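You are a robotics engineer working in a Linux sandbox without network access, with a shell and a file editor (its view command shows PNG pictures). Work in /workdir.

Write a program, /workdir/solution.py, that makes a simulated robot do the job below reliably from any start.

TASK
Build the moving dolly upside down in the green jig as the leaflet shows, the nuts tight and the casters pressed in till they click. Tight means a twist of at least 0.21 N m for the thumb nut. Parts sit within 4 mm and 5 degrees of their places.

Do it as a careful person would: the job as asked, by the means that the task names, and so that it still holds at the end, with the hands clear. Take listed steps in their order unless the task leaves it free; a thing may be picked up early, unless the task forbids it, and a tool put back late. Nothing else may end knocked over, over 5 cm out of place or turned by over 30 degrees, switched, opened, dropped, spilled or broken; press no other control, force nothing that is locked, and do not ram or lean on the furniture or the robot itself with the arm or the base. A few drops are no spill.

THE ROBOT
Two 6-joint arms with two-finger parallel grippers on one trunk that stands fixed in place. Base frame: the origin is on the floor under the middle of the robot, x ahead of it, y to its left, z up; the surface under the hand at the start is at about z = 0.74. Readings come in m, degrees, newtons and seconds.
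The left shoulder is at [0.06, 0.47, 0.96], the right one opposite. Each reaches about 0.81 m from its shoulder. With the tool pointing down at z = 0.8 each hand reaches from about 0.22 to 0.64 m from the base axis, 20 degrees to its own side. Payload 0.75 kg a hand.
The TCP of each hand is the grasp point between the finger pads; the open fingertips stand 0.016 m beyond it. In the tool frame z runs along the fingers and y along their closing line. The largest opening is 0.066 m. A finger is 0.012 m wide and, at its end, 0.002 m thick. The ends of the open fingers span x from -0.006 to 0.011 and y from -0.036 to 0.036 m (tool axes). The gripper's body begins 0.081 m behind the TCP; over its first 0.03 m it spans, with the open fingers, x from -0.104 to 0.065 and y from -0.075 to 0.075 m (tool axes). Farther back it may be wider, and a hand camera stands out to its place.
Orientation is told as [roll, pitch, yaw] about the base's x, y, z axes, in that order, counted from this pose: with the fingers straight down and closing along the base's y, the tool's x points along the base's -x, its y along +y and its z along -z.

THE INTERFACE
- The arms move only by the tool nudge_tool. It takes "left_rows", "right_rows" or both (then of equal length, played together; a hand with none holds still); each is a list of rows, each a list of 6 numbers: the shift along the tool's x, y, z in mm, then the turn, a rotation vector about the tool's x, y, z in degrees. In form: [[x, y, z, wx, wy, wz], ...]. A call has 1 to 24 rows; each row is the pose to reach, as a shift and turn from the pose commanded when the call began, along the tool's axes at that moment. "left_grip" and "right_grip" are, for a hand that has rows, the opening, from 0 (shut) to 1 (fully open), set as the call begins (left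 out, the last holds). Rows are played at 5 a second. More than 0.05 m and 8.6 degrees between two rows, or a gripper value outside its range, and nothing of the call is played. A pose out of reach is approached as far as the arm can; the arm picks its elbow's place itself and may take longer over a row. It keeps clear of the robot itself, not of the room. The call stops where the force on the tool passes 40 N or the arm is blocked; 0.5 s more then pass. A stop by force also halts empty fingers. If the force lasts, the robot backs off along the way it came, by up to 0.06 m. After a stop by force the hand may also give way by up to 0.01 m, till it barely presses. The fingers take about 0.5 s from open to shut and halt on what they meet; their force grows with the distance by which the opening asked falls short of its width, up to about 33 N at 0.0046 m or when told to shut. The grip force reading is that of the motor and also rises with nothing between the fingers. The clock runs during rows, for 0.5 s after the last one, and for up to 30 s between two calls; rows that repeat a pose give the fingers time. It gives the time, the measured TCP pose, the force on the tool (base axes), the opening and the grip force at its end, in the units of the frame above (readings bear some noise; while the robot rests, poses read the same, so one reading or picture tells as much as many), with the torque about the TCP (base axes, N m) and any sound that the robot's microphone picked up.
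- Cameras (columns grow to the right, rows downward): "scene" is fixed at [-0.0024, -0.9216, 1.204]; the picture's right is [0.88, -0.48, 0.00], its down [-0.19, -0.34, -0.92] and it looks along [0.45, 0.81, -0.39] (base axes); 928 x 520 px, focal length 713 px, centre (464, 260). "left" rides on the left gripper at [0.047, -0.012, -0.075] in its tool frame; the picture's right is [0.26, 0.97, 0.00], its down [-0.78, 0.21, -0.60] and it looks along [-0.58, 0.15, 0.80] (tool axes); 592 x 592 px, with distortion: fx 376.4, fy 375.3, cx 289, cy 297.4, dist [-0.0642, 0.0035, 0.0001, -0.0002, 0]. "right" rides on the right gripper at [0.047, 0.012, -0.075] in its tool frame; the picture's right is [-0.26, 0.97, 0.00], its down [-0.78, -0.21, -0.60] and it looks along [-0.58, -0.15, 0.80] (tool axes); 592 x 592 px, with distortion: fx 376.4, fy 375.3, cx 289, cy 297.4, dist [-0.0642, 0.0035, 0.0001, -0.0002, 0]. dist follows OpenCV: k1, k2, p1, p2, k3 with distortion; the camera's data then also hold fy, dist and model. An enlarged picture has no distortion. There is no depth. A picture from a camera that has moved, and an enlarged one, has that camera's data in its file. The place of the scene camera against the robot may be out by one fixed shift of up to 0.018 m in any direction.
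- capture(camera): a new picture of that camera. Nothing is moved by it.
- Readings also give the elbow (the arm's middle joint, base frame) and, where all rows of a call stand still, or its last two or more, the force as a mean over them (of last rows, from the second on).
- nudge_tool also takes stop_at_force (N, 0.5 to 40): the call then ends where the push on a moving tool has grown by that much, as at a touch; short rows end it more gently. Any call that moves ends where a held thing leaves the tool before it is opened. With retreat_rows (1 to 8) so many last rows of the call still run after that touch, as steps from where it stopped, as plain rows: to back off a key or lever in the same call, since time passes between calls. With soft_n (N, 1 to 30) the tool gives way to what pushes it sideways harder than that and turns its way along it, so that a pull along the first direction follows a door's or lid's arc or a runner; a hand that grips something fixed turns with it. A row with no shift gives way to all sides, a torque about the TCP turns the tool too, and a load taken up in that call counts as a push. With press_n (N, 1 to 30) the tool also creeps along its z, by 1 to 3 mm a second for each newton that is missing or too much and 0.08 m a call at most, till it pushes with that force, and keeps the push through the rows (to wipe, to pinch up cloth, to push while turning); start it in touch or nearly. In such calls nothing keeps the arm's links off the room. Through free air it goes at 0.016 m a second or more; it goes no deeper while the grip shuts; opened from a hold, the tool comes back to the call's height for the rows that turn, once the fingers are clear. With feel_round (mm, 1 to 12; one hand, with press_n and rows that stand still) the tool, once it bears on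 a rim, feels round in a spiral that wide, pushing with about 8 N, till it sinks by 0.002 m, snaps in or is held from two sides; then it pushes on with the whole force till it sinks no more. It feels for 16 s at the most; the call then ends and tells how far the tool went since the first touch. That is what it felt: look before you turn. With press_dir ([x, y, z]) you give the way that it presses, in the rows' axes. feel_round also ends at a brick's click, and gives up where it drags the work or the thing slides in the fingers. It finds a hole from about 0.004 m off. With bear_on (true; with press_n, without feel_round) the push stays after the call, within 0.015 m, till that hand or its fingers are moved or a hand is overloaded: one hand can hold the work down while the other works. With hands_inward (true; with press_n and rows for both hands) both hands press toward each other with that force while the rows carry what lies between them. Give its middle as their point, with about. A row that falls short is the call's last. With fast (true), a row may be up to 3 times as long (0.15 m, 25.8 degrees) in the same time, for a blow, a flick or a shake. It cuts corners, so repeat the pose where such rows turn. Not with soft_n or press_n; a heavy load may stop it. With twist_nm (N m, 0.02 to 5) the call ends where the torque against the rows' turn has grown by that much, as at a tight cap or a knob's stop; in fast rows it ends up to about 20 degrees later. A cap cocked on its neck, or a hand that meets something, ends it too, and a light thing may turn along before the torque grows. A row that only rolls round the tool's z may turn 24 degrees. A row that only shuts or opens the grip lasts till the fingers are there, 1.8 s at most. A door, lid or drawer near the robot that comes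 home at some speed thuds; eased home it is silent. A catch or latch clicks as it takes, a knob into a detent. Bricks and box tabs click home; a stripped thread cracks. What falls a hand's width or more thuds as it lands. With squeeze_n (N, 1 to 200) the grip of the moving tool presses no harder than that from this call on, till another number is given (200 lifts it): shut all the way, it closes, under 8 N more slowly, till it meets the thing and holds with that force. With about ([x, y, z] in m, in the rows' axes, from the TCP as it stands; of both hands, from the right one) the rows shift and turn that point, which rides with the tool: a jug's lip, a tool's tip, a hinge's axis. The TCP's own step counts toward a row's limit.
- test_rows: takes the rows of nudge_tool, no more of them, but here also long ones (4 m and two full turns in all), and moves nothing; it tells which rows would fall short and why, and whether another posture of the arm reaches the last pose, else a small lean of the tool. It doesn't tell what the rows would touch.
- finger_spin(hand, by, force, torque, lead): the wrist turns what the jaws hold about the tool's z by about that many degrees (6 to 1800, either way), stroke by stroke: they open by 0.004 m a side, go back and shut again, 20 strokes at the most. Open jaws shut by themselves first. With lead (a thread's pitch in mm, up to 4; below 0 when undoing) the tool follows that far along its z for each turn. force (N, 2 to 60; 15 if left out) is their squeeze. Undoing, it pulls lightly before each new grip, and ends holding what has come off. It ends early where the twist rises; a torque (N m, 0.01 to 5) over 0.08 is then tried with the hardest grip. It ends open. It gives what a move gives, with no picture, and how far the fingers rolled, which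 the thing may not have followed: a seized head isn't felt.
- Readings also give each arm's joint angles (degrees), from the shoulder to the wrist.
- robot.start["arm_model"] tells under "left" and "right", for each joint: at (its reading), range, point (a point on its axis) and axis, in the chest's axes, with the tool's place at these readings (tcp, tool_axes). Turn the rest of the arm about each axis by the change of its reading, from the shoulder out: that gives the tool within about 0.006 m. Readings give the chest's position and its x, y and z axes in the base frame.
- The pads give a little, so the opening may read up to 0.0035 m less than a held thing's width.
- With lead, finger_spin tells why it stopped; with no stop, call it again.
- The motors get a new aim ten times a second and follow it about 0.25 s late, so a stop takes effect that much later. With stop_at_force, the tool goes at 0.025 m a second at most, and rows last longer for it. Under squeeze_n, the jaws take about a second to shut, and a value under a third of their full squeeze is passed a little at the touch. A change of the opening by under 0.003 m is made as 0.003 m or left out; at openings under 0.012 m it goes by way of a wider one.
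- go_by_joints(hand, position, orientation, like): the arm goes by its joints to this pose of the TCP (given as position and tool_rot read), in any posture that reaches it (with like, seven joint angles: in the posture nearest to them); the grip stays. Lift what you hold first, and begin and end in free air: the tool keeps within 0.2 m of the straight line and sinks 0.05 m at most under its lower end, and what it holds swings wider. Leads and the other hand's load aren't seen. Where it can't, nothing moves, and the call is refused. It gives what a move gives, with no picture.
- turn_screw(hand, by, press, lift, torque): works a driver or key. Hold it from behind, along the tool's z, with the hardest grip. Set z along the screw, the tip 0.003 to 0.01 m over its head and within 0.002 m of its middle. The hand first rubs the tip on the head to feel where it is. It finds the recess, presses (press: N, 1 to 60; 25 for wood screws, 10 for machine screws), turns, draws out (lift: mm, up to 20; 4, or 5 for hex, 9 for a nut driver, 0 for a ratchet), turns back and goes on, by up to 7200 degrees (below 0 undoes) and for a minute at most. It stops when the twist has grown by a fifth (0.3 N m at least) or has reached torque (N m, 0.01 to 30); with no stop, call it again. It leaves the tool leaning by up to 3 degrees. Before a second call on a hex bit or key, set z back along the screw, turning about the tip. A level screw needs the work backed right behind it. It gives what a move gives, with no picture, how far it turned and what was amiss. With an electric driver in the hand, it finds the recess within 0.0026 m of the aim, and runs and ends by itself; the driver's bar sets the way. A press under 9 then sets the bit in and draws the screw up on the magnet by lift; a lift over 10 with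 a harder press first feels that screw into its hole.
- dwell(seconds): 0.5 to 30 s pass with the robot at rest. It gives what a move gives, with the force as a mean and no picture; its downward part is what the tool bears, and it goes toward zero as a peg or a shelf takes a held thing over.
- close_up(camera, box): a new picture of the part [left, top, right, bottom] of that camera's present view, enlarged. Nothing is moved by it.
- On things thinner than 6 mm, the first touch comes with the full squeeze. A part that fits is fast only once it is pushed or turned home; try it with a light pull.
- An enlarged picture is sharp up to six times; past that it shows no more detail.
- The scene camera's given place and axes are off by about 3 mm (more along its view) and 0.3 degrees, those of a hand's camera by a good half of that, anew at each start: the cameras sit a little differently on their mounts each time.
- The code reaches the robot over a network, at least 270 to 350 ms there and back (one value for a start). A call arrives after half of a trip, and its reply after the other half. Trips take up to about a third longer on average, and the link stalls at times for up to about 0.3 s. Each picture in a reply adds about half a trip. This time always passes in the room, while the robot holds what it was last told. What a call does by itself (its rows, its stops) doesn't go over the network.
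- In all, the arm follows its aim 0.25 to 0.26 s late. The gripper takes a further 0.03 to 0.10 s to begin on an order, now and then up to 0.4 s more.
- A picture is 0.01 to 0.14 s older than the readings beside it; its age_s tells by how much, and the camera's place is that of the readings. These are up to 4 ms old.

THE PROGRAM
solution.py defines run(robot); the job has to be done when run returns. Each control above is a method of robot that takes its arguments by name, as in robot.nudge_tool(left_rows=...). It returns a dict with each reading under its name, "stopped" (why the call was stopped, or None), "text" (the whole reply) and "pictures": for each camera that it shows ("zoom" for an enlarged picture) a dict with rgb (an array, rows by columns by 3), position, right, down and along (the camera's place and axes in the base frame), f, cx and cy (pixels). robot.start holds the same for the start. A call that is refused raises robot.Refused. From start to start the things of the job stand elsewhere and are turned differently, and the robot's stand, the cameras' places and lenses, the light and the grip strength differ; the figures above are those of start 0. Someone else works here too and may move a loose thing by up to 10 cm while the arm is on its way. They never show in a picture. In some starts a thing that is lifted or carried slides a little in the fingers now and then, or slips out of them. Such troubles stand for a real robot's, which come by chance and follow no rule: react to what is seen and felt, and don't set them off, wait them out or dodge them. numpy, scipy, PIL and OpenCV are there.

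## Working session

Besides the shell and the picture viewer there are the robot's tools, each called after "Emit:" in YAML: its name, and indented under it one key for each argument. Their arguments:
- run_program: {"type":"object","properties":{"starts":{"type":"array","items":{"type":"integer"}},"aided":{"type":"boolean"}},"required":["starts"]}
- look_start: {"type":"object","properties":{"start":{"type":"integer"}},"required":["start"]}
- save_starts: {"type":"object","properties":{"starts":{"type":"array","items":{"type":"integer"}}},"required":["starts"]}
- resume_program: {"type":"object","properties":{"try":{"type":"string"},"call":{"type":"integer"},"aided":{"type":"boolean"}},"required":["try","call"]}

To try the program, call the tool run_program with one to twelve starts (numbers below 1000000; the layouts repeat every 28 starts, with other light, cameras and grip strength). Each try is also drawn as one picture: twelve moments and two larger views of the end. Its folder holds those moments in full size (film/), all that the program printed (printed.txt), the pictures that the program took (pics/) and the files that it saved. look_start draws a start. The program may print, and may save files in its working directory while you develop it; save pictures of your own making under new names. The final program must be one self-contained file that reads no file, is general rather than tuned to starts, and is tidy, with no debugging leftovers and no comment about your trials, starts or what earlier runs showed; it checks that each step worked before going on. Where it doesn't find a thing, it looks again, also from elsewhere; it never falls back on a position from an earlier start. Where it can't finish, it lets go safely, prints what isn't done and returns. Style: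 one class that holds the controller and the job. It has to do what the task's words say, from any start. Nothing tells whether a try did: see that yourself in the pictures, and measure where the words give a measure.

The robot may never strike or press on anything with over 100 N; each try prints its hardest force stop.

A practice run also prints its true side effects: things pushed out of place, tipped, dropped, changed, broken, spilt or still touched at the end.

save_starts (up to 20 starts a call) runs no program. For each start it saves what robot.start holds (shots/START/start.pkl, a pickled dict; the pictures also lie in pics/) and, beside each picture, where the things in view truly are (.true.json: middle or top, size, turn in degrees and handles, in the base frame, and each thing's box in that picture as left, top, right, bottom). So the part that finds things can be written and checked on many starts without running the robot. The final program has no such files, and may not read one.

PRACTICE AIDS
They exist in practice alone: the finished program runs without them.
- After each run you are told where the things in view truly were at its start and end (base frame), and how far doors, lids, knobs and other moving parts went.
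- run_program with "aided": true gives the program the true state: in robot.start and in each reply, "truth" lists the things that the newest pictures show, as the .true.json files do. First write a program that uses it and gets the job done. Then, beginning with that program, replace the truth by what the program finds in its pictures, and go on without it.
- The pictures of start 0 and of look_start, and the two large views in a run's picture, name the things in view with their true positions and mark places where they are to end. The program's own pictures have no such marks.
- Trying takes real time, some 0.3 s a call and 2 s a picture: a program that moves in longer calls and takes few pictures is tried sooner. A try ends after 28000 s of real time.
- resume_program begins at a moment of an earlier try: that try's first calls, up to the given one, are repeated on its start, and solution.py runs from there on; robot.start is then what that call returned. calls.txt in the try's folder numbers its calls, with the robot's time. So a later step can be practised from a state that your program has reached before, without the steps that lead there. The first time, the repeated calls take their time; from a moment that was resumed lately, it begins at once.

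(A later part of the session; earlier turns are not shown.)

```bash
cd /workdir; sed -n 1,440p dev/src/e_class.py
```

```text
COUNTS = {"board": 2, "rack": 1, "rail": 2, "slat": 1, "holder": 1, "caster": 4, "nut": 4, "washer": 4}

SEARCH = [(0, 0), (0, 0)] + [(0.65 * np.sqrt(k) * np.cos(2.4 * k), 0.65 * np.sqrt(k) * np.sin(2.4 * k)) for k in range(2, 16)]
PITCH, NOSE, SEATED = 1.25, 5.2, JIG_TOP + BAR + BOARD + 2 + NUT
DROP, SURE = 8.0, 0.42
TOURS = {"right": ((150, 0), (-120, -120), (-110, -340), (50, -380), (220, -400), (220, -250), (60, -230)),
         "left": ((-130, 100), (-90, 250), (110, 250), (110, 430), (-90, 430))}


class Trouble(Exception):
    """A step did not go as planned."""


class Stuck(Trouble):
    """No arm can get at a thing."""


class Builder:
    """Drives both arms and builds the dolly."""

    def __init__(self, robot):
        self.robot = robot
        self.reading = robot.start
        self.dice = np.random.default_rng(0)
        self.things, self.rooms = [], []
        self.arms = [self.new_arm("right", -1), self.new_arm("left", 1)]
        self.right, self.left = self.arms

    def note(self, *words):
        pass

    # ------------------------------------------------------------ readings and motion

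    def new_arm(self, name, side):
        start = self.robot.start
        base = 1000 * (np.array(start["arm_model"][name]["point"][1]) + start["chest position"])
        arm = SimpleNamespace(name=name, side=side, base=base, shoulder=base - [450, 0, 740],
                              errors=np.zeros(len(ERROR_SPREAD)), doubt=np.diag(ERROR_SPREAD ** 2),
                              sightings=[], sent=None, way=np.zeros(6), trim=np.zeros(6), held=None, aim=None,
                              table=np.log([135, 115, 100]))
        arm.mount = inverse(pose(base) @ forward(self.joints(arm))) @ camera_reading(start["pictures"][name])
        arm.fingers = inverse(arm.mount)
        return arm

    def call(self, control, **arguments):
        reply = getattr(self.robot, control)(**arguments)
        if "left_position" in reply:
            self.reading = reply
        return reply

    def joints(self, arm):
        """The arm's joints, from their own readings and from the finer reading of the tool."""
        coarse = rad(self.reading[arm.name + "_joint angles"])[[0, 1, 3, 4, 5, 6]]
        coarse[[0, 3, 5]] *= -arm.side
        axes = Rotation.from_euler("xyz", self.reading[arm.name + "_tool_rot"], degrees=True).as_matrix()
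        tool = pose(1000 * np.array(self.reading[arm.name + "_position"]) - arm.base, axes * [-1, 1, -1])

        def miss(joints):
            return step_to(forward(joints), tool) / np.r_[[0.12] * 3, rad([0.04] * 3)]

        rates = slopes(miss, coarse, [1e-5] * 6)
        return coarse - np.linalg.solve(rates.T @ rates + np.eye(6) / rad(0.15) ** 2, rates.T @ miss(coarse))

    def tool(self, arm):
        return tool_frame(arm, self.joints(arm))

    def opening(self, arm):
        return 1000 * self.reading[arm.name + "_width"]

    def anchor(self, arm):
        """Tells the arm outright to stay where it is, so that its command is known again."""
        joints = self.joints(arm)
        arm.sent = joints - sag(joints)
        frame, like = forward(arm.sent), np.degrees(arm.sent)
        like[[0, 3, 5]] *= -arm.side
        angles = Rotation.from_matrix(frame[:3, :3] * [-1, 1, -1]).as_euler("xyz", degrees=True)
        self.call("go_by_joints", hand=arm.name, position=((frame[:3, 3] + arm.base) / 1000).tolist(),
                  orientation=angles.tolist(), like=np.insert(like, 2, 0).tolist())

    def send(self, arm, commands, grip=None, **options):
        """Plays joint commands as rows. Returns the last reply."""
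        if grip is not None:
            options[arm.name + "_grip"] = float(np.clip(grip / 66, 0, 1))
        rows = []
        for command in commands:
            last = rows[-1] if rows else arm.sent
            step = step_to(forward(command), forward(last))
            parts = int(max(norm(step[:3]) / 46, norm(step[3:]) / rad(24 if options.get("fast") else 8))) + 1
            rows += list(np.linspace(last, command, parts + 1)[1:])
        for first in range(0, len(rows), 24):
            batch = np.array(rows[first:first + 24])
            relative = inverse(forward(arm.sent)) @ forward(batch)
            options[arm.name + "_rows"] = np.c_[relative[:, :3, 3], np.degrees(turn_vector(relative[:, :3, :3]))].tolist()
            reply = self.call("nudge_tool", **options)
            arm.sent = batch[-1]
            if reply["stopped"] or "out of reach" in reply["text"]:
                self.anchor(arm)
                if "twist_nm" in options and "left the tool" not in reply["text"]:
                    break
                raise Trouble(f"the {arm.name} arm was stopped: {reply['stopped'] or 'out of reach'}")
        return reply

    def play(self, arm, path, grip=None, pause=0, rest=1, lead=0.8, **options):
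        """Moves through postures, leading each joint by its sag and friction."""
        commands, extreme = [], self.joints(arm)
        for joints in path:
            change = joints - extreme
            onward = (change * arm.way > 0) | (np.abs(change) > rad(0.05))
            arm.way, extreme = np.where(onward, np.sign(change), arm.way), np.where(onward, joints, extreme)
            commands.append(joints - sag(joints) + lead * FRICTION * arm.way + arm.trim)
        commands, arm.aim = np.clip(commands, LOWEST, HIGHEST + rad(2)), path[-1]
        return self.send(arm, [arm.sent] * pause + list(commands) + [commands[-1]] * rest, grip, **options)

    def glide(self, arm, frame, stride=8.0, grip=None, **options):
        """Moves the tool along a straight line."""
        start = self.tool(arm)
        step = step_to(frame, start)
        count = int(max(norm(step[:3]), 200 * norm(step[3:])) / stride) + 1
        frames = moved(start, np.arange(1, count + 1)[:, None] / count * step)
        return self.play(arm, joints_for(arm, frames), grip, **options)

    def ramp(self, arm, tool, pivot, opening, up=Z):
        """A way down to a pose on which the hand also swings a little about a point.

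        The swing keeps all large joints sliding, so that their friction cannot deflect that point.
        Returns the postures as a function of heights and of a step to the side.
        """
        def frames(swings, heights, aside):
            return moved(moved(pose(pivot), aside), np.concatenate(np.broadcast_arrays(
                heights[:, None] * up, np.clip(heights, 0, 20)[:, None] * swings), -1)) @ pose(-pivot) @ tool

        swings = rad(0.22) * circle(1, 0, sides=12)
        start, end = (frames(swings, np.array([height]), np.zeros(6)) for height in (18.0, 0.0))
        change = np.abs(joints_for(arm, start) - joints_for(arm, end))[:, :3] / rad([0.9, 1.8, 1.8])
        cost = strain(joints_for(arm, start)) / 4 - 3 * np.minimum(change, 1.3).min(1) - np.minimum(hand_gap(self.room(), start, opening), 4)
        return lambda heights, aside=np.zeros(6): joints_for(arm, frames(swings[cost.argmin()], np.array(heights, float), aside))

    def follow(self, arm, path, gain=0.8, **options):
        """Plays a path that ends in free air and learns how far the arm falls short."""
        self.play(arm, path, **options)
        self.note("follow", step_to(self.tool(arm), tool_frame(arm, path[-1])))
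        arm.trim = arm.trim + gain * (path[-1] - self.joints(arm))

    def room(self, *without):
        """The relief of all that stands on the table."""
        things = [thing for thing in self.things if not any(thing is other for other in without + tuple(arm.held for arm in self.arms))]
        key = [(id(thing), thing.frame.tobytes()) for thing in things]
        self.rooms = [entry for entry in self.rooms if entry[0] != key][-1:] + [
            next((entry for entry in self.rooms if entry[0] == key), None) or (key, relief(things))]
        return self.rooms[-1][1]

    def gaps(self, arm, tools, opening):
        """The clearance of the hand, and of what it holds, at each pose."""
        room = self.room()
        gaps = hand_gap(room, tools, opening)
        if arm.held:
            gaps = np.minimum(gaps, clearance(room, carry(tools @ arm.inside, arm.held.form.hull)).min(1))
        return gaps

    def go(self, arm, goal, grip=None):
        """Moves to a posture by a way that clears the room."""
        start, opening = self.joints(arm), max(grip or 0, self.opening(arm))
        count = int(np.abs(goal - start).max() / rad(2)) + 3
        line = tool_frame(arm, np.linspace(start, goal, count))
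        points = HAND_POINTS + opening * HAND_WAYS
        if arm.held:
            points = np.r_[points, carry(arm.inside, arm.held.form.hull)]
        lowest = carry(line, points)[..., 2].min(1)
        inward = unit((arm.shoulder + arm.errors[:3] - line[:, :3, 3]) * [1, 1, 0])
        bulge = np.sin(np.linspace(0, np.pi, count))[:, None].clip(0) ** 0.5 * inward
        wanted = min(15, self.gaps(arm, line[[0, -1]], opening).min() - 1)
        best = -np.inf, None
        for floor, pull in ((0, 0), (45, 0), (75, 0), (75, 60), (105, 0), (105, 70), (145, 0), (145, 70), (145, 140), (210, 120)):
            high = shifted(line, np.maximum(floor - lowest, 0)[:, None] * Z + pull * bulge)
            way = np.r_[[start], np.clip(joints_for(arm, high), LOWEST, HIGHEST), [goal]]
            fine = self.paced(arm, way, 7)
            gaps = self.gaps(arm, tool_frame(arm, fine), opening)
            spare = (gaps - np.minimum(15, wanted + 2 * np.minimum(np.arange(len(fine)), np.arange(len(fine))[::-1]))).min()
            if spare > best[0] + 1:
                best = spare, way, gaps.min()
            if spare >= 0:
                break
        if best[2] < min(wanted, 2):
            raise Trouble(f"the {arm.name} arm has no clear way")
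        arm.trim = np.zeros(6)
        self.play(arm, self.paced(arm, best[1], 28 if arm.held else 38), grip)

    @staticmethod
    def paced(arm, way, stride):
        """Postures along a way, a row apart, starting and ending gently."""
        frames = tool_frame(arm, way)
        steps = step_to(frames[1:], frames[:-1])
        effort = np.maximum(norm(steps[:, :3], axis=1), 290 * norm(steps[:, 3:], axis=1))
        effort = np.maximum(effort, 200 * np.abs(np.diff(way, axis=0)).max(1)) + 1e-6
        done = np.r_[0, np.cumsum(effort)]
        speed = np.ones(int(done[-1] / stride) + 2)
        speed[[0, -1]] = 0.5
        marks = np.cumsum(speed) / speed.sum() * done[-1]
        return np.stack([np.interp(marks, done, column) for column in way.T], 1)

    # ------------------------------------------------------------ looking

    def look(self, arm):
        picture = self.call("capture", camera=arm.name)["pictures"][arm.name]
        view = develop(picture)
        view.joints, view.opening, view.arm = self.joints(arm), self.opening(arm), arm.name
        self.mount_view(arm, view)
        colour = table_colour(view)
        view.table = arm.table = arm.table if colour is None else colour
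        return view

    def mount_view(self, arm, view):
        """Gives a view its place and masks the fingers and the leaflet."""
        bodies = [part(side, view.opening) for part in (finger_blade, finger_root) for side in (-1, 1)]
        margin = 3 if arm.sightings else 14
        view.blind = view.outside | silhouette(seen_from(view, inverse(arm.fingers)), [b.corners for b in bodies], margin)
        view.frame = camera_frame(arm, view.joints)
        view.backdrop = silhouette(view, [carry(thing.frame, thing.form.corners) for thing in self.all("leaflet")], 0)

    def vantage(self, arm, target, distance, along=-Z, roll=None):
        """A posture, clear of everything, from which the camera shows the target between the fingertips and the top."""
        count, along = 2000, unit(np.asarray(along, float))
        sight = unit(along + 0.5 * self.dice.standard_normal((count, 3)) * self.dice.random((count, 1)))
        farther = 1 + 0.6 * self.dice.random(count) ** 3
        axes = about(sight, self.dice.uniform(-np.pi, np.pi, count)) @ swing(unit(np.array([0, -0.33, 1])), sight)
        tools = pose(target - distance * farther[:, None] * sight, axes) @ arm.fingers
        joints = joints_for(arm, tools)
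        cost = strain(joints) + 12 * (1 - sight @ along) + 5 * farther + 0.3 * np.abs(joints - self.joints(arm)).max(1)
        if roll is not None:
            cost += 2 * (joints[:, 5] - roll) ** 2
        for group in np.array_split(np.argsort(cost), 10):
            good = group[(self.gaps(arm, tools[group], 66) > 15) & (cost[group] < 40)]
            if len(good):
                return joints[good[0]]
        raise Trouble(f"the {arm.name} arm cannot get a view")

    def view_of(self, arm, target, distance, along=-Z, roll=None):
        self.go(arm, self.vantage(arm, np.asarray(target, float), distance, along, roll), None if arm.held else 66)
        return self.look(arm)

    def park(self, arm):
        rest = rad([10 * arm.side, -35, 125, 0, 85, 0])
        if np.abs(self.joints(arm) - rest).max() > rad(5):
            self.go(arm, rest)

    def use(self, arm):
        """Gets the other arm out of the way."""
        self.park(self.left if arm is self.right else self.right)

    def sight_jig(self, arm, view):
        """Finds the jig in a view and corrects the arm's errors by it. Returns whether it did."""
        def apparent(errors):
            return step_to(view.frame @ inverse(camera_frame(arm, view.joints, errors)), np.eye(4))

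        rates = slopes(apparent, arm.errors, 1e-4 * ERROR_SPREAD)
        spread = rates @ arm.doubt @ rates.T + loose(1.5, 1.5, 0.2, 0.2)
        frame = np.eye(4)
        if np.trace(spread[:3, :3]) > 30:
            frame = search(JIG, frame, [view], spread, colour_maps(JIG, [view]), rounds=14, count=240)
        found = fit(JIG, frame, [view], spread, prior=np.eye(4), reaches=(14, 9, 5, 3), slack=0)
        self.note("jig", found.quality, found.count, step_to(frame, np.eye(4)), step_to(found.frame, np.eye(4)))
        if found.quality < 0.45 or found.count < 150:
            return False
        noise = inverse(found.information / 3 + 1e-3 * inverse(spread)) + loose(0.3, 0.3, 0.05, 0.05)
        arm.sightings.append(SimpleNamespace(joints=view.joints, relative=inverse(view.frame) @ found.frame,
                                             frame=np.eye(4), scale=np.linalg.cholesky(inverse(noise)).T))
        self.note("adjust", adjust(arm))
        return True

    def sight_fingers(self, arm, views):
        """Finds where the fingers are from the camera: they alone stay dark in all views."""
        blades = shape([finger_blade(side, views[0].opening) for side in (-1, 1)], 20)
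        blades.edges = blades.edges[blades.edges[:, [2, 5]].max(1) > 0]
        view = seen_from(views[0], arm.mount)
        view.tone, view.blind = np.minimum(np.max([v.tone for v in views], 0), 175), view.outside
        found = fit(blades, np.eye(4), [view], loose(2, 2, 0.1, 0.1), reaches=(28, 16, 8, 4), slack=0)
        self.note("fingers", found.quality, found.frame)
        arm.fingers = inverse(arm.mount) @ found.frame
        adjust(arm)

    def calibrate(self, arm):
        """Looks at the jig from many postures to learn the arm's errors. Returns the views."""
        self.use(arm)
        views = []
        for x, y, distance, lean, roll in ((0, 20, 400, (0.3, 0), 0), (0, 0, 330, (0.1, 0.3), 50), (0, 40, 260, (0.5, 0.3), -60),
                                           (-30, 80, 240, (0.3, -0.3), -130), (0, 0, 300, (0, 0), 140), (40, 60, 220, (0.1, 0.5), 90),
                                           (-40, 60, 230, (0.7, 0.7), 0), (0, -60, 260, (-0.2, 0.6), -100)):
            along = [lean[0], -arm.side * lean[1], -1]
            views.append(self.view_of(arm, [x, y * arm.side, 0], distance, along, rad(roll) * arm.side))
            self.sight_jig(arm, views[-1])
        if len(arm.sightings) < 5:
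            raise Trouble(f"the {arm.name} camera does not find the jig")
        self.sight_fingers(arm, views)
        for view in views:
            self.mount_view(arm, view)
        return views

    # ------------------------------------------------------------ finding things

    def add(self, kind, frame, form=None):
        self.things.append(SimpleNamespace(kind=kind, form=form or FORMS[kind], frame=frame, home=None, score=1.0))
        return self.things[-1]

    def all(self, kind):
        return [thing for thing in self.things if thing.kind == kind]

    def forget(self, thing):
        self.things = [other for other in self.things if other is not thing]

    def visible(self, *without):
        """The things that can hide others."""
        return [thing for thing in self.things if thing.kind in FORMS and thing.kind != "leaflet"
                and not any(thing is other for other in without)]

    def survey(self):
        """Calibrates both arms and finds everything on the table."""
        unknown = self.add("unknown", np.eye(4), shape([block(720, 1200, 0, 75, (70, 0)), solid(
            [[x, y, z] for y in (-300, 300) for x, z in ((190, 0), (335, 290), (460, 290), (460, 0))])], 200))
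        self.add("neighbour", np.eye(4), shape([block(800, 120, 0, 90, (70, 600)), block(800, 60, 0, 200, (70, 640))], 200))
        self.add("jig", np.eye(4)).home = np.eye(4)
        for arm in self.arms:
            self.anchor(arm)
        views = self.calibrate(self.right)
        self.add("pedestal", pose(self.right.shoulder + self.right.errors[:3]), shape([block(220, 2000, -300, -35)], 200))
        views.append(self.view_of(self.right, [280, -40, 90], 400, [1, 0.2, -0.8]))
        views += self.tour(self.right, 320)
        between = pose(self.left.base - self.right.base)
        self.left.errors[:6] = step_to(shoulder_frame(self.right, self.right.errors) @ between, pose(self.left.shoulder))
        self.left.doubt[:6, :6] = loose(20, 15, 0.5, 2)
        views += self.calibrate(self.left)[:4] + self.tour(self.left, 340)
        self.forget(unknown)
        leaflet = find_leaflet(views)
        self.note("leaflet", leaflet.frame, leaflet.quality)
        self.add("leaflet", leaflet.frame)
        for view in views:
            self.mount_view(self.left if view.arm == "left" else self.right, view)
        self.table = table_top(views) & (self.room(*self.visible())[::PLAN_STEP, ::PLAN_STEP, 0] <= 0)
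        self.area = cv2.dilate(np.uint8(self.table), np.ones((7, 7), np.uint8)) > 0
        for kind, count in COUNTS.items():
            for found in sightings(kind, views, self.area, (0,), self.visible(), count)[:count]:
                if found.score > 0.25:
                    self.add(kind, found.frame).score = found.score
                    self.note(kind, found.frame, found.score)
        for rack in self.all("rack"):
            rack.home = rack.frame

    def tour(self, arm, distance):
        """Views of an arm's side of the table."""
        self.use(arm)
        return [self.view_of(arm, [x, y, 0], distance) for x, y in TOURS[arm.name]]

    def views_around(self, centre, distance, spread):
        """Three views of a place, by the arm on its side of the table."""
        arm = self.left if centre[1] > 110 else self.right
        self.use(arm)
        views = []
        for k in range(3):
            way = about(Z, 2.1 * k + self.dice.uniform(0, 0.7)) @ X
            target = np.clip(centre + spread * way, [-170, -440, 0], [300, 450, 50])
            views.append(self.view_of(arm, target, distance, 0.35 * way - Z, rad(80 * k - 80)))
        return views

    def near(self, thing, views):
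        """The best match of a thing near its pose; a nut or an upright caster may have turned any way."""
        guesses = thing.frame @ (TWISTS if thing.kind == "nut" else np.eye(4)[None])
        if thing.kind == "caster" and thing.frame[2, 2] > 0.9:
            guesses = thing.frame @ SYMMETRY["washer"]
        spread = loose(2, 2, 4, 10) if thing.form.size < 100 else loose(4, 2, 2, 2)
        found = match(thing.form, [guesses], views, spread, self.visible(thing))
        self.note("near", thing.kind, found.score, getattr(found, "frame", None))
        return found

    def locate(self, kind, lost=None):
        """Looks for a thing of a kind: where it was lost, then farther and farther from there."""
        rings = ((280, 40, 130), (320, 130, 260)) if FORMS[kind].size > 100 else ((180, 15, 110), (240, 90, 220))
        views, best = [], SimpleNamespace(score=0.0)
        for distance, spread, radius in (rings if lost else ()) + ((280, None, None), (230, None, None)):
            if spread:
                views += self.views_around(lost.frame[:3, 3], distance, spread)
                area = self.area & (norm(PLAN - lost.frame[:2, 3], axis=2) < radius)
                best = max(best, self.near(lost, views), key=lambda found: found.score)
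            else:
                views, area = views + self.tour(self.right, distance) + self.tour(self.left, distance), self.area
            for levels, askew in (((0,), False), ((5, JIG_TOP, 25, 35, 51), True)):
                if best.score < 0.5:
                    best = max([best] + sightings(kind, views, area, levels, self.visible(lost), 1, askew), key=lambda found: found.score)
                    self.note("locate", kind, best.score, getattr(best, "frame", None))
            if best.score > SURE:
                return best
        raise Trouble(f"a {kind} is not to be found")

    def relocate(self, thing):
        """Finds a thing again, keeping the hands above wherever it may have got to."""
        height = np.clip(top_of(thing), 50, 120)
        doubt = self.add("unknown", pose(thing.frame[:3, 3] * [1, 1, 0]), shape([lathe([(100, 0), (100, height)])], 200))
        try:
            found = self.locate(thing.kind, thing)
            thing.frame, thing.score = found.frame, found.score
        finally:
            self.forget(doubt)

    def loose_things(self):
        return [thing for thing in self.things if thing.kind in GRIPS and thing.home is None]

    def spare(self, kind, seat):
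        """A loose thing of a kind, near a seat and well seen; it is looked for afresh if none is known."""
        known = [thing for thing in self.loose_things() if thing.kind == kind]
        if known:
            return min(known, key=lambda thing: norm(thing.frame[:3, 3] - seat[:3, 3]) + 1000 * (thing.score < SURE))
        return self.add(kind, self.locate(kind).frame)

    def refit(self, thing, views, spread, reaches=(9, 5, 3)):
        """Fits a thing to some views near where it is thought to be."""
        near = [other for other in self.visible(thing) if touching(other, thing.frame[:3, 3], thing.form.size + 80)]
        found = refine(thing, views, spread, near, reaches=reaches, slack=0.7 * (len(views) > 1))
        self.note("refit", thing.kind, found.quality, found.count, found.frame, step_to(found.frame, thing.frame))
        return found

    # ------------------------------------------------------------ handling

    def choose(self, thing, goals, fitting, toll):
        """The next move of a thing towards its goals, each stop on the way costing a toll.

        Returns the arm, the tool's pose on the thing, the grip's width and where the move may end.
        """
        grips, turns, room = GRIPS[thing.kind], SYMMETRY[thing.kind], self.room(thing)
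        count, own = len(grips.costs), np.tile(grips.costs, 2)

        def table(frames, options=np.arange(2 * count)):
            turned, columns = (frames[:, None] @ turns).reshape(-1, 4, 4), []
            for k, arm in enumerate(self.arms):
                mine = options[options // count == k] % count
                columns.append(efforts(arm, room, turned, grips.poses[mine], grips.widths[mine], thing.kind == "caster"))
                columns[-1][np.ix_(np.abs(turned[:, 2, 1]) < 0.9, grips.purposes[mine] == "shift")] = np.inf
            return np.hstack(columns).reshape(len(frames), len(turns), -1)

        first = table(thing.frame[None])[0] + own
        last = 2 * table(goals).min((0, 1)) + own + np.where(fitting & np.tile(grips.purposes != "fit", 2), np.inf, 0)
        rest = last.copy()
        if (first + last).min() > toll + 2:
```

```bash
cd /workdir; sed -n 441,870p dev/src/e_class.py; cat solution.py
```

```text
            few = np.union1d(*(np.argsort(cost)[:60 if thing.form.size > 100 else None] for cost in (first.min(0), last)))
            stops = np.r_[self.holes(thing), self.parking(thing, 120000 // len(few) // len(turns))]
            between = table(stops, few).min(1) if len(stops) else np.full((1, len(few)), np.inf)
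            for _ in range(3):
                via = between + toll + (between + own[few] + rest[few]).min(1, keepdims=True)
                rest[few] = np.minimum(last[few], via.min(0))
        self.note("plans", (first + last).min(), (first + rest).min())
        if not np.isfinite((first + rest).min()):
            raise Stuck(f"no arm can take the {thing.kind} where it has to go")
        way, option = np.unravel_index((first + rest).argmin(), first.shape)
        if rest[option] < last[option]:
            goals = stops[via[:, np.searchsorted(few, option)] < rest[option] + 0.5]
        return self.arms[option // count], turns[way] @ grips.poses[option % count], grips.widths[option % count], goals

    def parking(self, thing, count):
        """Some poses in which a thing can be laid down for a while."""
        room, frames = self.room(thing), []
        inner = cv2.erode(np.uint8(self.table), np.ones((13, 13), np.uint8)) > 0
        rests = rests_of(thing.kind)
        for _ in range(5000):
            frame = shifted(rests[self.dice.integers(len(rests))], self.dice.uniform([-160, -420, 0], [180, 400, 0]))
            cells = ((carry(frame, thing.form.corners)[:, :2] - CORNER) / PLAN_STEP).astype(int)
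            if len(frames) < count and inner[tuple(np.clip(cells, 0, np.array(inner.shape) - 1).T)].all():
                level = resting_height(room, thing.form, frame)
                if level is not None and (level < 1 or level > 30):
                    frames.append(shifted(frame, level * Z))
        return np.array(frames).reshape(-1, 4, 4)

    def sockets(self):
        return [spot(board.frame, [x, 0, BOARD]) for board in self.all("board") if board.home is not None for x in (-SOCKET_Y, SOCKET_Y)]

    def holes(self, thing):
        """Poses from which a caster can drop into the rack or, once the nuts are on, into a free socket."""
        places = [spot(rack.frame, [x, 0, RACK_TOP]) for rack in self.all("rack") for x in RACK_HOLES]
        if sum(nut.home is not None for nut in self.all("nut")) == COUNTS["nut"]:
            places += self.sockets()
        frames = pose(np.reshape(places, (-1, 1, 3)) + DROP * Z, about(Z, rad(np.arange(0, 360, 15)))).reshape(-1, 4, 4)
        body = thing.form.hull[thing.form.hull[:, 2] >= 0]
        return frames[(thing.kind == "caster") & (clearance(self.room(thing), carry(frames, body)).min(1) > 6)]

    def jaw_gap(self, thing, tool, width):
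        """The opening that leaves as much room outside the fingers as inside."""
        openings = np.minimum(width + np.array([5, 7, 10, 14, 30 if thing.kind == "caster" else 14]), 66)
        outside = hand_gap(self.room(thing), np.tile(tool, (len(openings), 1, 1)), openings)
        return openings[np.argmax(np.minimum((openings - width) / 2, outside + 1 + (outside > 3.5) * 15))]

    @staticmethod
    def way_out(thing, tool):
        """The direction in which open fingers leave a thing, and how far they have to go."""
        if thing.form.size > 100:
            return unit(Z - tool[2, 1] * tool[:3, 1]), 14
        up = -tool[:3, 2] if thing.kind == "caster" else unit(Z - tool[2, 1] * tool[:3, 1])
        return up, ((carry(thing.frame, thing.form.corners) - spot(tool, TIP)) @ up).max()

    def pick(self, arm, thing, grip, width):
        """Takes a thing, lifts it and measures how it sits in the fingers."""
        self.use(arm)
        tool = thing.frame @ grip
        up, low = self.way_out(thing, tool)
        heights = low + np.arange(10, 110, 5)
        hovers = shifted(tool, heights[:, None] * up)
        cost = np.abs(heights - low - 25) / 10 + strain(joints_for(arm, hovers)) / 3 + 3 * np.maximum(8 - self.gaps(arm, hovers, 66), 0)
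        high = heights[cost.argmin()]
        self.go(arm, joints_for(arm, shifted(tool, high * up)), 66)
        found = self.refit(thing, [self.look(arm)], loose(2, 1.5, 3, 3) if thing.kind == "caster" else loose(2, 0.5, 0.7, 2))
        if found.quality < 0.42:
            raise Trouble(f"the {thing.kind} is not where it was")
        thing.frame = found.frame
        tool = thing.frame @ grip
        opening = self.jaw_gap(thing, tool, width)
        way = self.ramp(arm, tool, spot(tool, TIP), opening, up)
        self.follow(arm, way(np.linspace(high, low + 6, 5)[1:]), grip=opening)
        self.follow(arm, way(np.linspace(low + 6, 7, 4 + int(low / 12))[1:]))
        self.follow(arm, way([4, 1.5, 0]))
        self.grip(arm, 0)
        self.note("closed", self.opening(arm), self.reading[arm.name + "_gripper_force"], step_to(tool, self.tool(arm)))
        arm.held, arm.inside, arm.width = thing, inverse(self.tool(arm)) @ thing.frame, width
        if not self.holding(arm):
            arm.held = None
            self.grip(arm, opening)
            self.glide(arm, shifted(tool, high * up))
            raise Trouble(f"the fingers missed the {thing.kind}")
        self.glide(arm, shifted(tool, 30 * (Z if thing.kind == "caster" else up)), 5)
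        self.check_hold(arm)

    def grip(self, arm, opening, **options):
        self.send(arm, [arm.sent] * 2, opening, **options)

    def holding(self, arm):
        return arm.width - 6 < self.opening(arm) < arm.width + 5

    def check_hold(self, arm):
        """Measures how the held thing sits in the fingers. Returns the view."""
        thing = arm.held
        view = self.look(arm)
        tool = view.frame @ arm.fingers
        thing.frame = tool @ arm.inside
        found = refine(thing, [view], loose(2, 2, 3, 3), reaches=(14, 9, 5, 3), slack=0)
        self.note("held", thing.kind, self.opening(arm), found.quality, found.count, found.frame, step_to(found.frame, thing.frame))
        if not self.holding(arm) or found.quality < 0.35:
            arm.held = None
            raise Trouble(f"the {thing.kind} has slipped")
        thing.frame, arm.inside = found.frame, inverse(tool) @ found.frame
        return view

    def bring(self, arm, goals, height):
        """Carries the held thing to some height above the easiest of its goals. Returns that goal."""
        frames = (goals[:, None] @ SYMMETRY[arm.held.kind]).reshape(-1, 4, 4)
        cost = efforts(arm, self.room(), frames, inverse(arm.inside)[None], np.array([arm.width]), lenient=True)[:, 0]
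        cost += 0.05 * np.abs(joints_for(arm, frames @ inverse(arm.inside)) - self.joints(arm)).max(1)
        self.note("bring", cost.min(), frames[cost.argmin()])
        if not np.isfinite(cost.min()):
            raise Trouble(f"the {arm.held.kind} cannot be brought to its place in this grip")
        goal = frames[cost.argmin()]
        self.go(arm, joints_for(arm, shifted(goal, height * Z) @ inverse(arm.inside)))
        return goal

    def let_go(self, arm):
        """Opens the fingers and lifts them clear."""
        thing, tool = arm.held, self.tool(arm)
        thing.frame, arm.held = tool @ arm.inside, None
        self.grip(arm, self.jaw_gap(thing, tool, arm.width))
        up, low = self.way_out(thing, tool)
        self.glide(arm, shifted(tool, (low + 25) * up))

    def set_down(self, arm, goals):
        """Lays the held thing down, or stands it in a hole, and sees how it has come to rest."""
        thing = arm.held
        goal = self.bring(arm, goals, 32)
        view = self.check_hold(arm)
        if thing.kind == "caster" and goal[2, 2] > 0.9:
            goal = self.offset(view, goal[:3, 3]) @ goal
            self.lower_in(arm, goal, STEM - DROP)
            self.glide(arm, goal @ inverse(arm.inside), 2)
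            goal = shifted(goal, -DROP * Z)
        else:
            way = self.ramp(arm, goal @ inverse(arm.inside), goal[:3, 3], arm.width)
            self.follow(arm, way([26, 20, 14, 8]))
            self.play(arm, way([5, 2, 0, -2]))
        self.let_go(arm)
        thing.frame = goal
        found = self.near(thing, [self.look(arm)])
        thing.frame, thing.score = found.frame if found.score > SURE else goal, found.score

    def fetch(self, thing, goals, fitting=True):
        """Gets a thing into a hand that can take it to one of the goals, by way of stops if need be."""
        for toll in (5, 7, 9, 12, 20, 40):
            if thing.score < SURE:
                self.relocate(thing)
            arm, grip, width, ends = self.choose(thing, goals, fitting, toll)
            self.note("fetch", thing.kind, arm.name, grip, width, ends[0])
            self.pick(arm, thing, grip, width)
            if ends is goals:
                return arm
            self.set_down(arm, ends)
        raise Trouble(f"the {thing.kind} does not get within reach")

    def stow(self, thing):
        """Puts a loose thing somewhere else, a caster in the rack."""
        for places in (self.holes(thing), self.parking(thing, 30)):
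            places = places[(norm(places[:, :2, 3] - thing.frame[:2, 3], axis=1) > 70) & (places[:, 2, 3] < 33)]
            if len(places):
                return self.set_down(self.fetch(thing, places, fitting=False), places)
        raise Trouble(f"there is no room for the {thing.kind}")

    def make_room(self, thing, seat):
        """Clears away what lies on a thing, at its seat or, for a bar, in the jig."""
        for other in self.loose_things():
            if other is not thing and any(touching(other, frame[:3, 3], thing.form.size + 160) for frame in (thing.frame, seat)):
                room = relief([other])
                on_it = clearance(room, carry(thing.frame, thing.form.points) + 3 * Z).min() < 0
                at_seat = clearance(room, carry(seat, thing.form.points)).min() < 6
                in_jig = thing.form.size > 100 > other.form.size and (np.abs(other.frame[:2, 3]) < JIG.corners[:, :2].max(0)).all()
                if on_it or at_seat or in_jig:
                    self.note("clear", other.kind, on_it, at_seat, in_jig)
                    self.persist(self.stow, other)

    def offset(self, view, point, *without):
        """The small move by which a view shows the jig and what is built in it displaced, near a point."""
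        built = [thing for thing in self.visible(*without) if thing.home is not None and touching(thing, point, 130)]
        near = [thing for thing in self.visible() if not any(thing is other for other in built) and touching(thing, point, 200)]
        found = fit(joined(built), np.eye(4), [view], pivoted(loose(0.8, 0.4, 0.15, 0.2), point), near, reaches=(7, 4, 3), slack=0)
        self.note("offset", found.quality, found.count, step_to(found.frame @ pose(point), pose(point)))
        return found.frame if found.quality > 0.45 and found.count > 40 else np.eye(4)

    def height_over(self, arm, goal):
        """How far the highest end of the held thing is above its goal."""
        self.check_hold(arm)
        ends = np.outer([-1, 1], X) * min(arm.held.form.size - 20, 100) * (arm.held.form.size > 100)
        self.note("over", step_to(arm.held.frame, goal))
        return (carry(arm.held.frame, ends) - carry(goal, ends))[:, 2].max()

    def lower_in(self, arm, goal, depth):
        """Lowers the held thing until it has passed the mouth of its guides, some depth above its goal."""
        entry = shifted(goal, depth * Z)
        for attempt, (x, y) in enumerate(SEARCH):
            way = self.ramp(arm, entry @ inverse(arm.inside), entry[:3, 3], arm.width)
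            aside = np.array([x, y, 0, 0, 0, 0])
            self.follow(arm, way([6, 14, 17, 14, 11] if attempt else [22, 18, 14, 11], aside))
            self.follow(arm, way([9, 7, 5], aside), 0.6)
            self.play(arm, way([3, 1, -1, -3, -5], aside))
            if self.height_over(arm, goal) < depth - 2.5:
                return
        raise Trouble(f"the {arm.held.kind} does not go in")

    def work_down(self, arm, goal):
        """Brings the held thing down its guides to its goal, rocking it where it catches."""
        self.glide(arm, shifted(goal, -1.5 * Z) @ inverse(arm.inside), 4)
        for radius in (2, 3.5, 5, 5, 7, 0):
            height = self.height_over(arm, goal)
            if height < 2.5:
                return
            tool, angle = shifted(goal, (height - 1) * Z) @ inverse(arm.inside), np.arange(18) * 0.7 + radius
            path = joints_for(arm, shifted(tool, radius * np.c_[np.cos(angle), np.sin(angle), 0 * angle]))
            self.play(arm, path + pushing(arm, path[0], -2 * Z, tool[:3, 3]))
            self.glide(arm, shifted(goal, max(height - 8, -1.5) * Z) @ inverse(arm.inside), 4)
            if step_to(self.tool(arm) @ arm.inside, goal)[2] < height - 5:
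                self.glide(arm, shifted(goal, -1.5 * Z) @ inverse(arm.inside), 4)
        raise Trouble(f"the {arm.held.kind} does not go down")

    def withdraw(self, arm):
        """Gets a hand clear after trouble, with what it holds set down."""
        if arm.held and not self.holding(arm):
            arm.held.frame, arm.held = self.tool(arm) @ arm.inside, None
        if arm.held:
            self.glide(arm, shifted(self.tool(arm), 45 * Z), 5)
            self.check_hold(arm)
            self.set_down(arm, np.r_[self.holes(arm.held), self.parking(arm.held, 100)])
        elif spot(self.tool(arm), TIP)[2] < 130:
            self.grip(arm, min(self.opening(arm) + 10, 66))
            exits = shifted(self.tool(arm), 60 * unit(np.outer([0.2, 1, 3, 9], Z) - self.tool(arm)[:3, 2]))
            free = np.isfinite(strain(joints_for(arm, exits))) * np.minimum(self.gaps(arm, exits, 66), 8)
            self.glide(arm, exits[free.argmax()])

    def persist(self, step, thing, *arguments, patience=7):
        """Does a step with a thing; after trouble, finds that thing again and starts over."""
        last = None
        for _ in range(patience):
            try:
                if isinstance(last, Stuck) and patience > 3:
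                    others = [other for other in self.loose_things() if other is not thing]
                    gaps = [norm(carry(thing.frame, thing.form.hull) - other.frame[:3, 3], axis=1).min() for other in others]
                    if min(gaps, default=np.inf) < 110:
                        self.persist(self.stow, others[np.argmin(gaps)], patience=3)
                if last:
                    for arm in self.arms:
                        self.withdraw(arm)
                    self.relocate(thing)
                return step(thing, *arguments)
            except Trouble as trouble:
                self.note("TROUBLE", trouble)
                last = trouble
        raise last

    def lay(self, thing, seat, depth, fall=0):
        """Lays a thing into guides whose mouth is some depth above its seat; it may slide down the last bit."""
        goal, depth = shifted(seat, fall * Z), depth - fall
        arm = self.fetch(thing, goal[None])
        goal = self.bring(arm, goal[None], depth + 24)
        seen = self.offset(self.check_hold(arm), goal[:3, 3]) @ goal
        self.lower_in(arm, seen, depth)
        self.work_down(arm, seen)
        self.let_go(arm)
        thing.frame = shifted(thing.frame, -fall * Z)
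        self.confirm(arm, thing, shifted(goal, -fall * Z))

    def confirm(self, arm, thing, seat):
        """Checks that a thing sits in its seat, and counts it as built."""
        view = self.look(arm)
        found = self.refit(thing, [view], loose(2, 1, 1, 1))
        thing.frame = found.frame
        thing.frame = inverse(self.offset(view, seat[:3, 3])) @ found.frame
        miss = step_to(thing.frame, seat)
        self.note("laid", thing.kind, miss)
        disc = thing.kind in ("washer", "nut")
        if found.quality < 0.42 or norm(miss[:3]) > 3.5 or norm(miss[3:6 - disc]) > rad(2 if thing.form.size > 100 else 5):
            raise Trouble(f"the {thing.kind} does not lie in its place")
        thing.home, thing.frame = seat, moved(seat, miss * [1, 1, 0, 0, 0, 1])

    # ------------------------------------------------------------ nuts

    def sweep(self, arm, nut, inside):
        """The headings through which a hand can turn a nut clockwise without letting go."""
        headings = -rad(np.arange(0, 720, 4))
        tools = pose(np.r_[nut.frame[:2, 3], SEATED], about(Z, headings[:90])) @ inverse(inside)
        good = strain(joints_for(arm, tools)) < 8
        good[good] = hand_gap(self.room(nut), tools[good], 42) > 1
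        runs = np.split(np.arange(180), np.flatnonzero(~np.tile(good, 2)))
        return headings[max(runs, key=len)[1:]][:80]

    def stroke(self, arm, centre, headings, grip, **options):
        """Sets the fingers, then turns the hand about a stud, following the thread."""
        upright = arm.inside[2, 2] < -0.99
        count = int(abs(headings[-1] - headings[0]) / rad(21 if upright else 7.5)) + 2
        headings = np.linspace(headings[0], headings[-1], count)[1:]
        sink = PITCH * np.minimum(headings - headings[0], 0) / (2 * np.pi)
        path = joints_for(arm, pose(centre + sink[:, None] * Z, about(Z, headings)) @ inverse(arm.inside))
        options.setdefault("lead", 0.5 if upright else 0.8)
        reply = self.play(arm, path, grip, pause=2 * (grip is not None), fast=upright and count > 2, **options)
        if grip:
            arm.trim = arm.trim + 0.5 * (path[-1] - self.joints(arm))
        return reply

    def nut_on(self, arm, nut, stud):
        """Where the arm's camera shows the middle of a nut on its stud, and how high it sits."""
        view = self.look(arm)
        nut.frame = pose(nut.frame[:3, 3], about(Z, np.arctan2(nut.frame[1, 0], nut.frame[0, 0])))
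        found = self.refit(nut, [view], loose(1.5, 1.5, 0.7, 8))
        nut.frame, offset = found.frame, self.offset(view, stud)
        place = spot(inverse(offset), found.frame[:3, 3])
        self.note("NUT", place, "in tool", inverse(self.tool(arm)) @ found.frame)
        if found.quality < 0.35 or norm(place[:2] - stud[:2]) > 4:
            raise Trouble("the nut is not on its stud")
        height = np.clip(place[2], SEATED, stud[2] + NUT - NOSE)
        return spot(offset, np.r_[stud[:2], height]), height

    def tighten(self, arm, centre, headings):
        """Turns a seated nut in small steps until the twist is high or the fingers ride over its corners."""
        self.grip(arm, 0)
        least, lean = self.opening(arm), -arm.inside[2, 2]
        for heading in np.arange(headings[0], headings[-1] + rad(5), -rad(5))[:20]:
            reply = self.stroke(arm, centre, [heading, heading - rad(5)], None)
            twist = -self.tool(arm)[:3, 2] @ reply[arm.name + "_ft_torque"]
            least = min(least, self.opening(arm))
            self.note("step", twist, self.opening(arm))
            if twist > 0.15 + 0.35 * lean or (self.opening(arm) > least + 1.1 and twist > 0.15 + 0.15 * lean):
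                return True
        return False

    def screw_on(self, nut, seat):
        """Sets a nut on the plain nose of a stud, runs it down and tightens it."""
        stud = np.r_[seat[:2, 3], JIG_TOP + STUD]
        if norm(nut.frame[:2, 3] - stud[:2]) > 4 or nut.frame[2, 2] < 0.9 and nut.frame[2, 2] > -0.9:
            arm = self.fetch(nut, pose([stud + (NUT - NOSE) * Z]))
            goal = self.bring(arm, pose([stud + (NUT - NOSE) * Z]), NOSE + 24)
            seen = self.offset(self.check_hold(arm), stud) @ goal
            self.lower_in(arm, seen, NOSE)
            self.let_go(arm)
            nut.frame = goal
        holds = [(arm, inverse(pose(np.zeros(3), leaning(lean)) @ pose([-1.5 * bool(lean), 0, -12.5])), abs(lean) / 5)
                 for arm in self.arms for lean in range(-45, 46, 5)]
        arm, inside, _ = max(holds, key=lambda hold: len(self.sweep(hold[0], nut, hold[1])) - hold[2] + 3 * (hold[0] is self.right))
        headings, arm.inside = self.sweep(arm, nut, inside), inside
        self.note("sweep", arm.name, inside, np.degrees(headings[[0, -1]]))
        if len(headings) < 12:
            raise Stuck("no arm can turn the nut")
        self.use(arm)
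        self.go(arm, joints_for(arm, pose(nut.frame[:3, 3] + 28 * Z, about(Z, headings[0])) @ inverse(inside)), 42)
        centre, height = self.nut_on(arm, nut, stud)
        way = self.ramp(arm, pose(centre, about(Z, headings[0])) @ inverse(inside), centre, 42)
        self.follow(arm, way([22, 16, 10]))
        self.follow(arm, way([6, 3, 0]))
        seated = tight = False
        for _ in range(int(rad(4500) / (headings[0] - headings[-1])) + 3):
            if seated:
                seated, tight = False, self.tighten(arm, centre, headings)
            elif height > stud[2] + NUT - NOSE - 1:
                seated = self.stroke(arm, centre - 2 * Z, headings, 0, lead=0.8, twist_nm=0.3)["stopped"]
            else:
                seated = self.stroke(arm, centre, headings, 0, twist_nm=0.3)["stopped"]
            if tight:
                break
            now = self.tool(arm) @ inside
            reached = headings[np.cos(headings - np.arctan2(now[1, 0], now[0, 0])).argmax()]
            nut.frame = shifted(nut.frame, (max(height - PITCH * (headings[0] - reached) / (2 * np.pi), SEATED) - height) * Z)
            self.stroke(arm, centre, [reached, headings[0]], 42)
            centre, height = self.nut_on(arm, nut, stud)
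        self.grip(arm, 42)
        self.glide(arm, shifted(self.tool(arm), 30 * Z))
        if not tight or self.nut_on(arm, nut, stud)[1] > SEATED + 3.5:
            raise Trouble("the nut does not run down tight")
        nut.home, nut.frame = seat, pose(seat[:3, 3], nut.frame[:3, :3])

    # ------------------------------------------------------------ casters

    def press_in(self, caster, seat):
        """Stands a caster in its socket and pushes it straight down, harder and harder, until it clicks."""
        arm = self.fetch(caster, seat[None])
        self.bring(arm, seat[None], STEM + 24)
        seen = self.offset(self.check_hold(arm), seat[:3, 3]) @ seat
        self.lower_in(arm, seen, STEM)
        self.glide(arm, seen @ inverse(arm.inside), 3)
        self.height_over(arm, seen)
        posture, clicked = joints_for(arm, seen @ inverse(arm.inside)), False
        for force in range(4, 37, 4):
            reply = self.play(arm, [posture + pushing(arm, posture, -force * Z, seen[:3, 3])], rest=2)
            self.note("press", force, reply[arm.name + "_ft_force"], step_to(self.tool(arm) @ arm.inside, seen))
            clicked = "click" in reply["text"]
            if clicked:
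                break
        self.height_over(arm, seen)
        self.play(arm, [posture + pushing(arm, posture, -share * force * Z, seen[:3, 3]) for share in (0.7, 0.4, 0.2)])
        self.let_go(arm)
        caster.frame = seen
        if not clicked:
            raise Trouble("the caster does not click in")
        self.confirm(arm, caster, seat)

    # ------------------------------------------------------------ the job

    def mount(self, kind, seat, step, *arguments):
        """Builds in one part, unless its seat is taken."""
        if not any(thing.home is not None and norm(thing.home[:3, 3] - seat[:3, 3]) < 10 for thing in self.all(kind)):
            thing = self.spare(kind, seat)
            self.make_room(thing, seat)
            self.persist(step, thing, seat, *arguments)
            self.note("DONE", kind)

    def studs(self, height):
        """Seats on the studs, the one hardest to reach first."""
        places = [spot(rail.frame, [x, 0, 0]) for rail in self.all("rail") for x in (-PITCH_X, PITCH_X)]
        return [pose([x, y, height]) for x, y, _ in sorted(places, key=lambda place: -place[0] - 2 * place[1])]

    def lay_bars(self):
        for kind, y in (("rail", -RAIL_Y), ("slat", 0), ("rail", RAIL_Y)):
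            self.mount(kind, pose([0, y, JIG_TOP]), self.lay, 7.7)
        for x in (PITCH_X, -PITCH_X):
            self.mount("board", pose([x, 0, JIG_TOP + BAR], about(Z, np.pi / 2)), self.lay, STUD - BAR)

    def lay_washers(self):
        for seat in self.studs(SEATED - NUT - 1):
            self.mount("washer", seat, self.lay, JIG_TOP + STUD - seat[2, 3] + 1, 6)

    def screw_nuts(self):
        for seat in self.studs(SEATED):
            self.mount("nut", seat, self.screw_on)

    def press_casters(self):
        for place in sorted(self.sockets(), key=lambda place: -place[0] - 2 * place[1]):
            self.mount("caster", pose(place, about(Z, -np.pi / 2)), self.press_in)
import sys; sys.path.insert(0,'/workdir/dev')
from harness import *
def run(robot):
    b,resumed=Dev.open(robot)
    try:
        if not resumed:
            b.survey(); b.mark('survey')
        for r in b.all('rack'): r.home=r.frame
        if not b.all('pedestal'): b.add('pedestal', pose(b.right.shoulder + b.right.errors[:3]), shape([block(220, 2000, -300, -35)], 200))
        b.lay_bars(); b.mark('bars')
        for n in b.all('nut'): n.home=n.frame
        while len(b.all('nut'))<4: b.add('nut',pose([400,-600,7])).home=np.eye(4)
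        b.press_casters(); b.mark('casters')
        for a in b.arms: b.park(a)
    except Trouble as e: b.note('TROUBLE',e); print(e)
    finally: b.dump()
```

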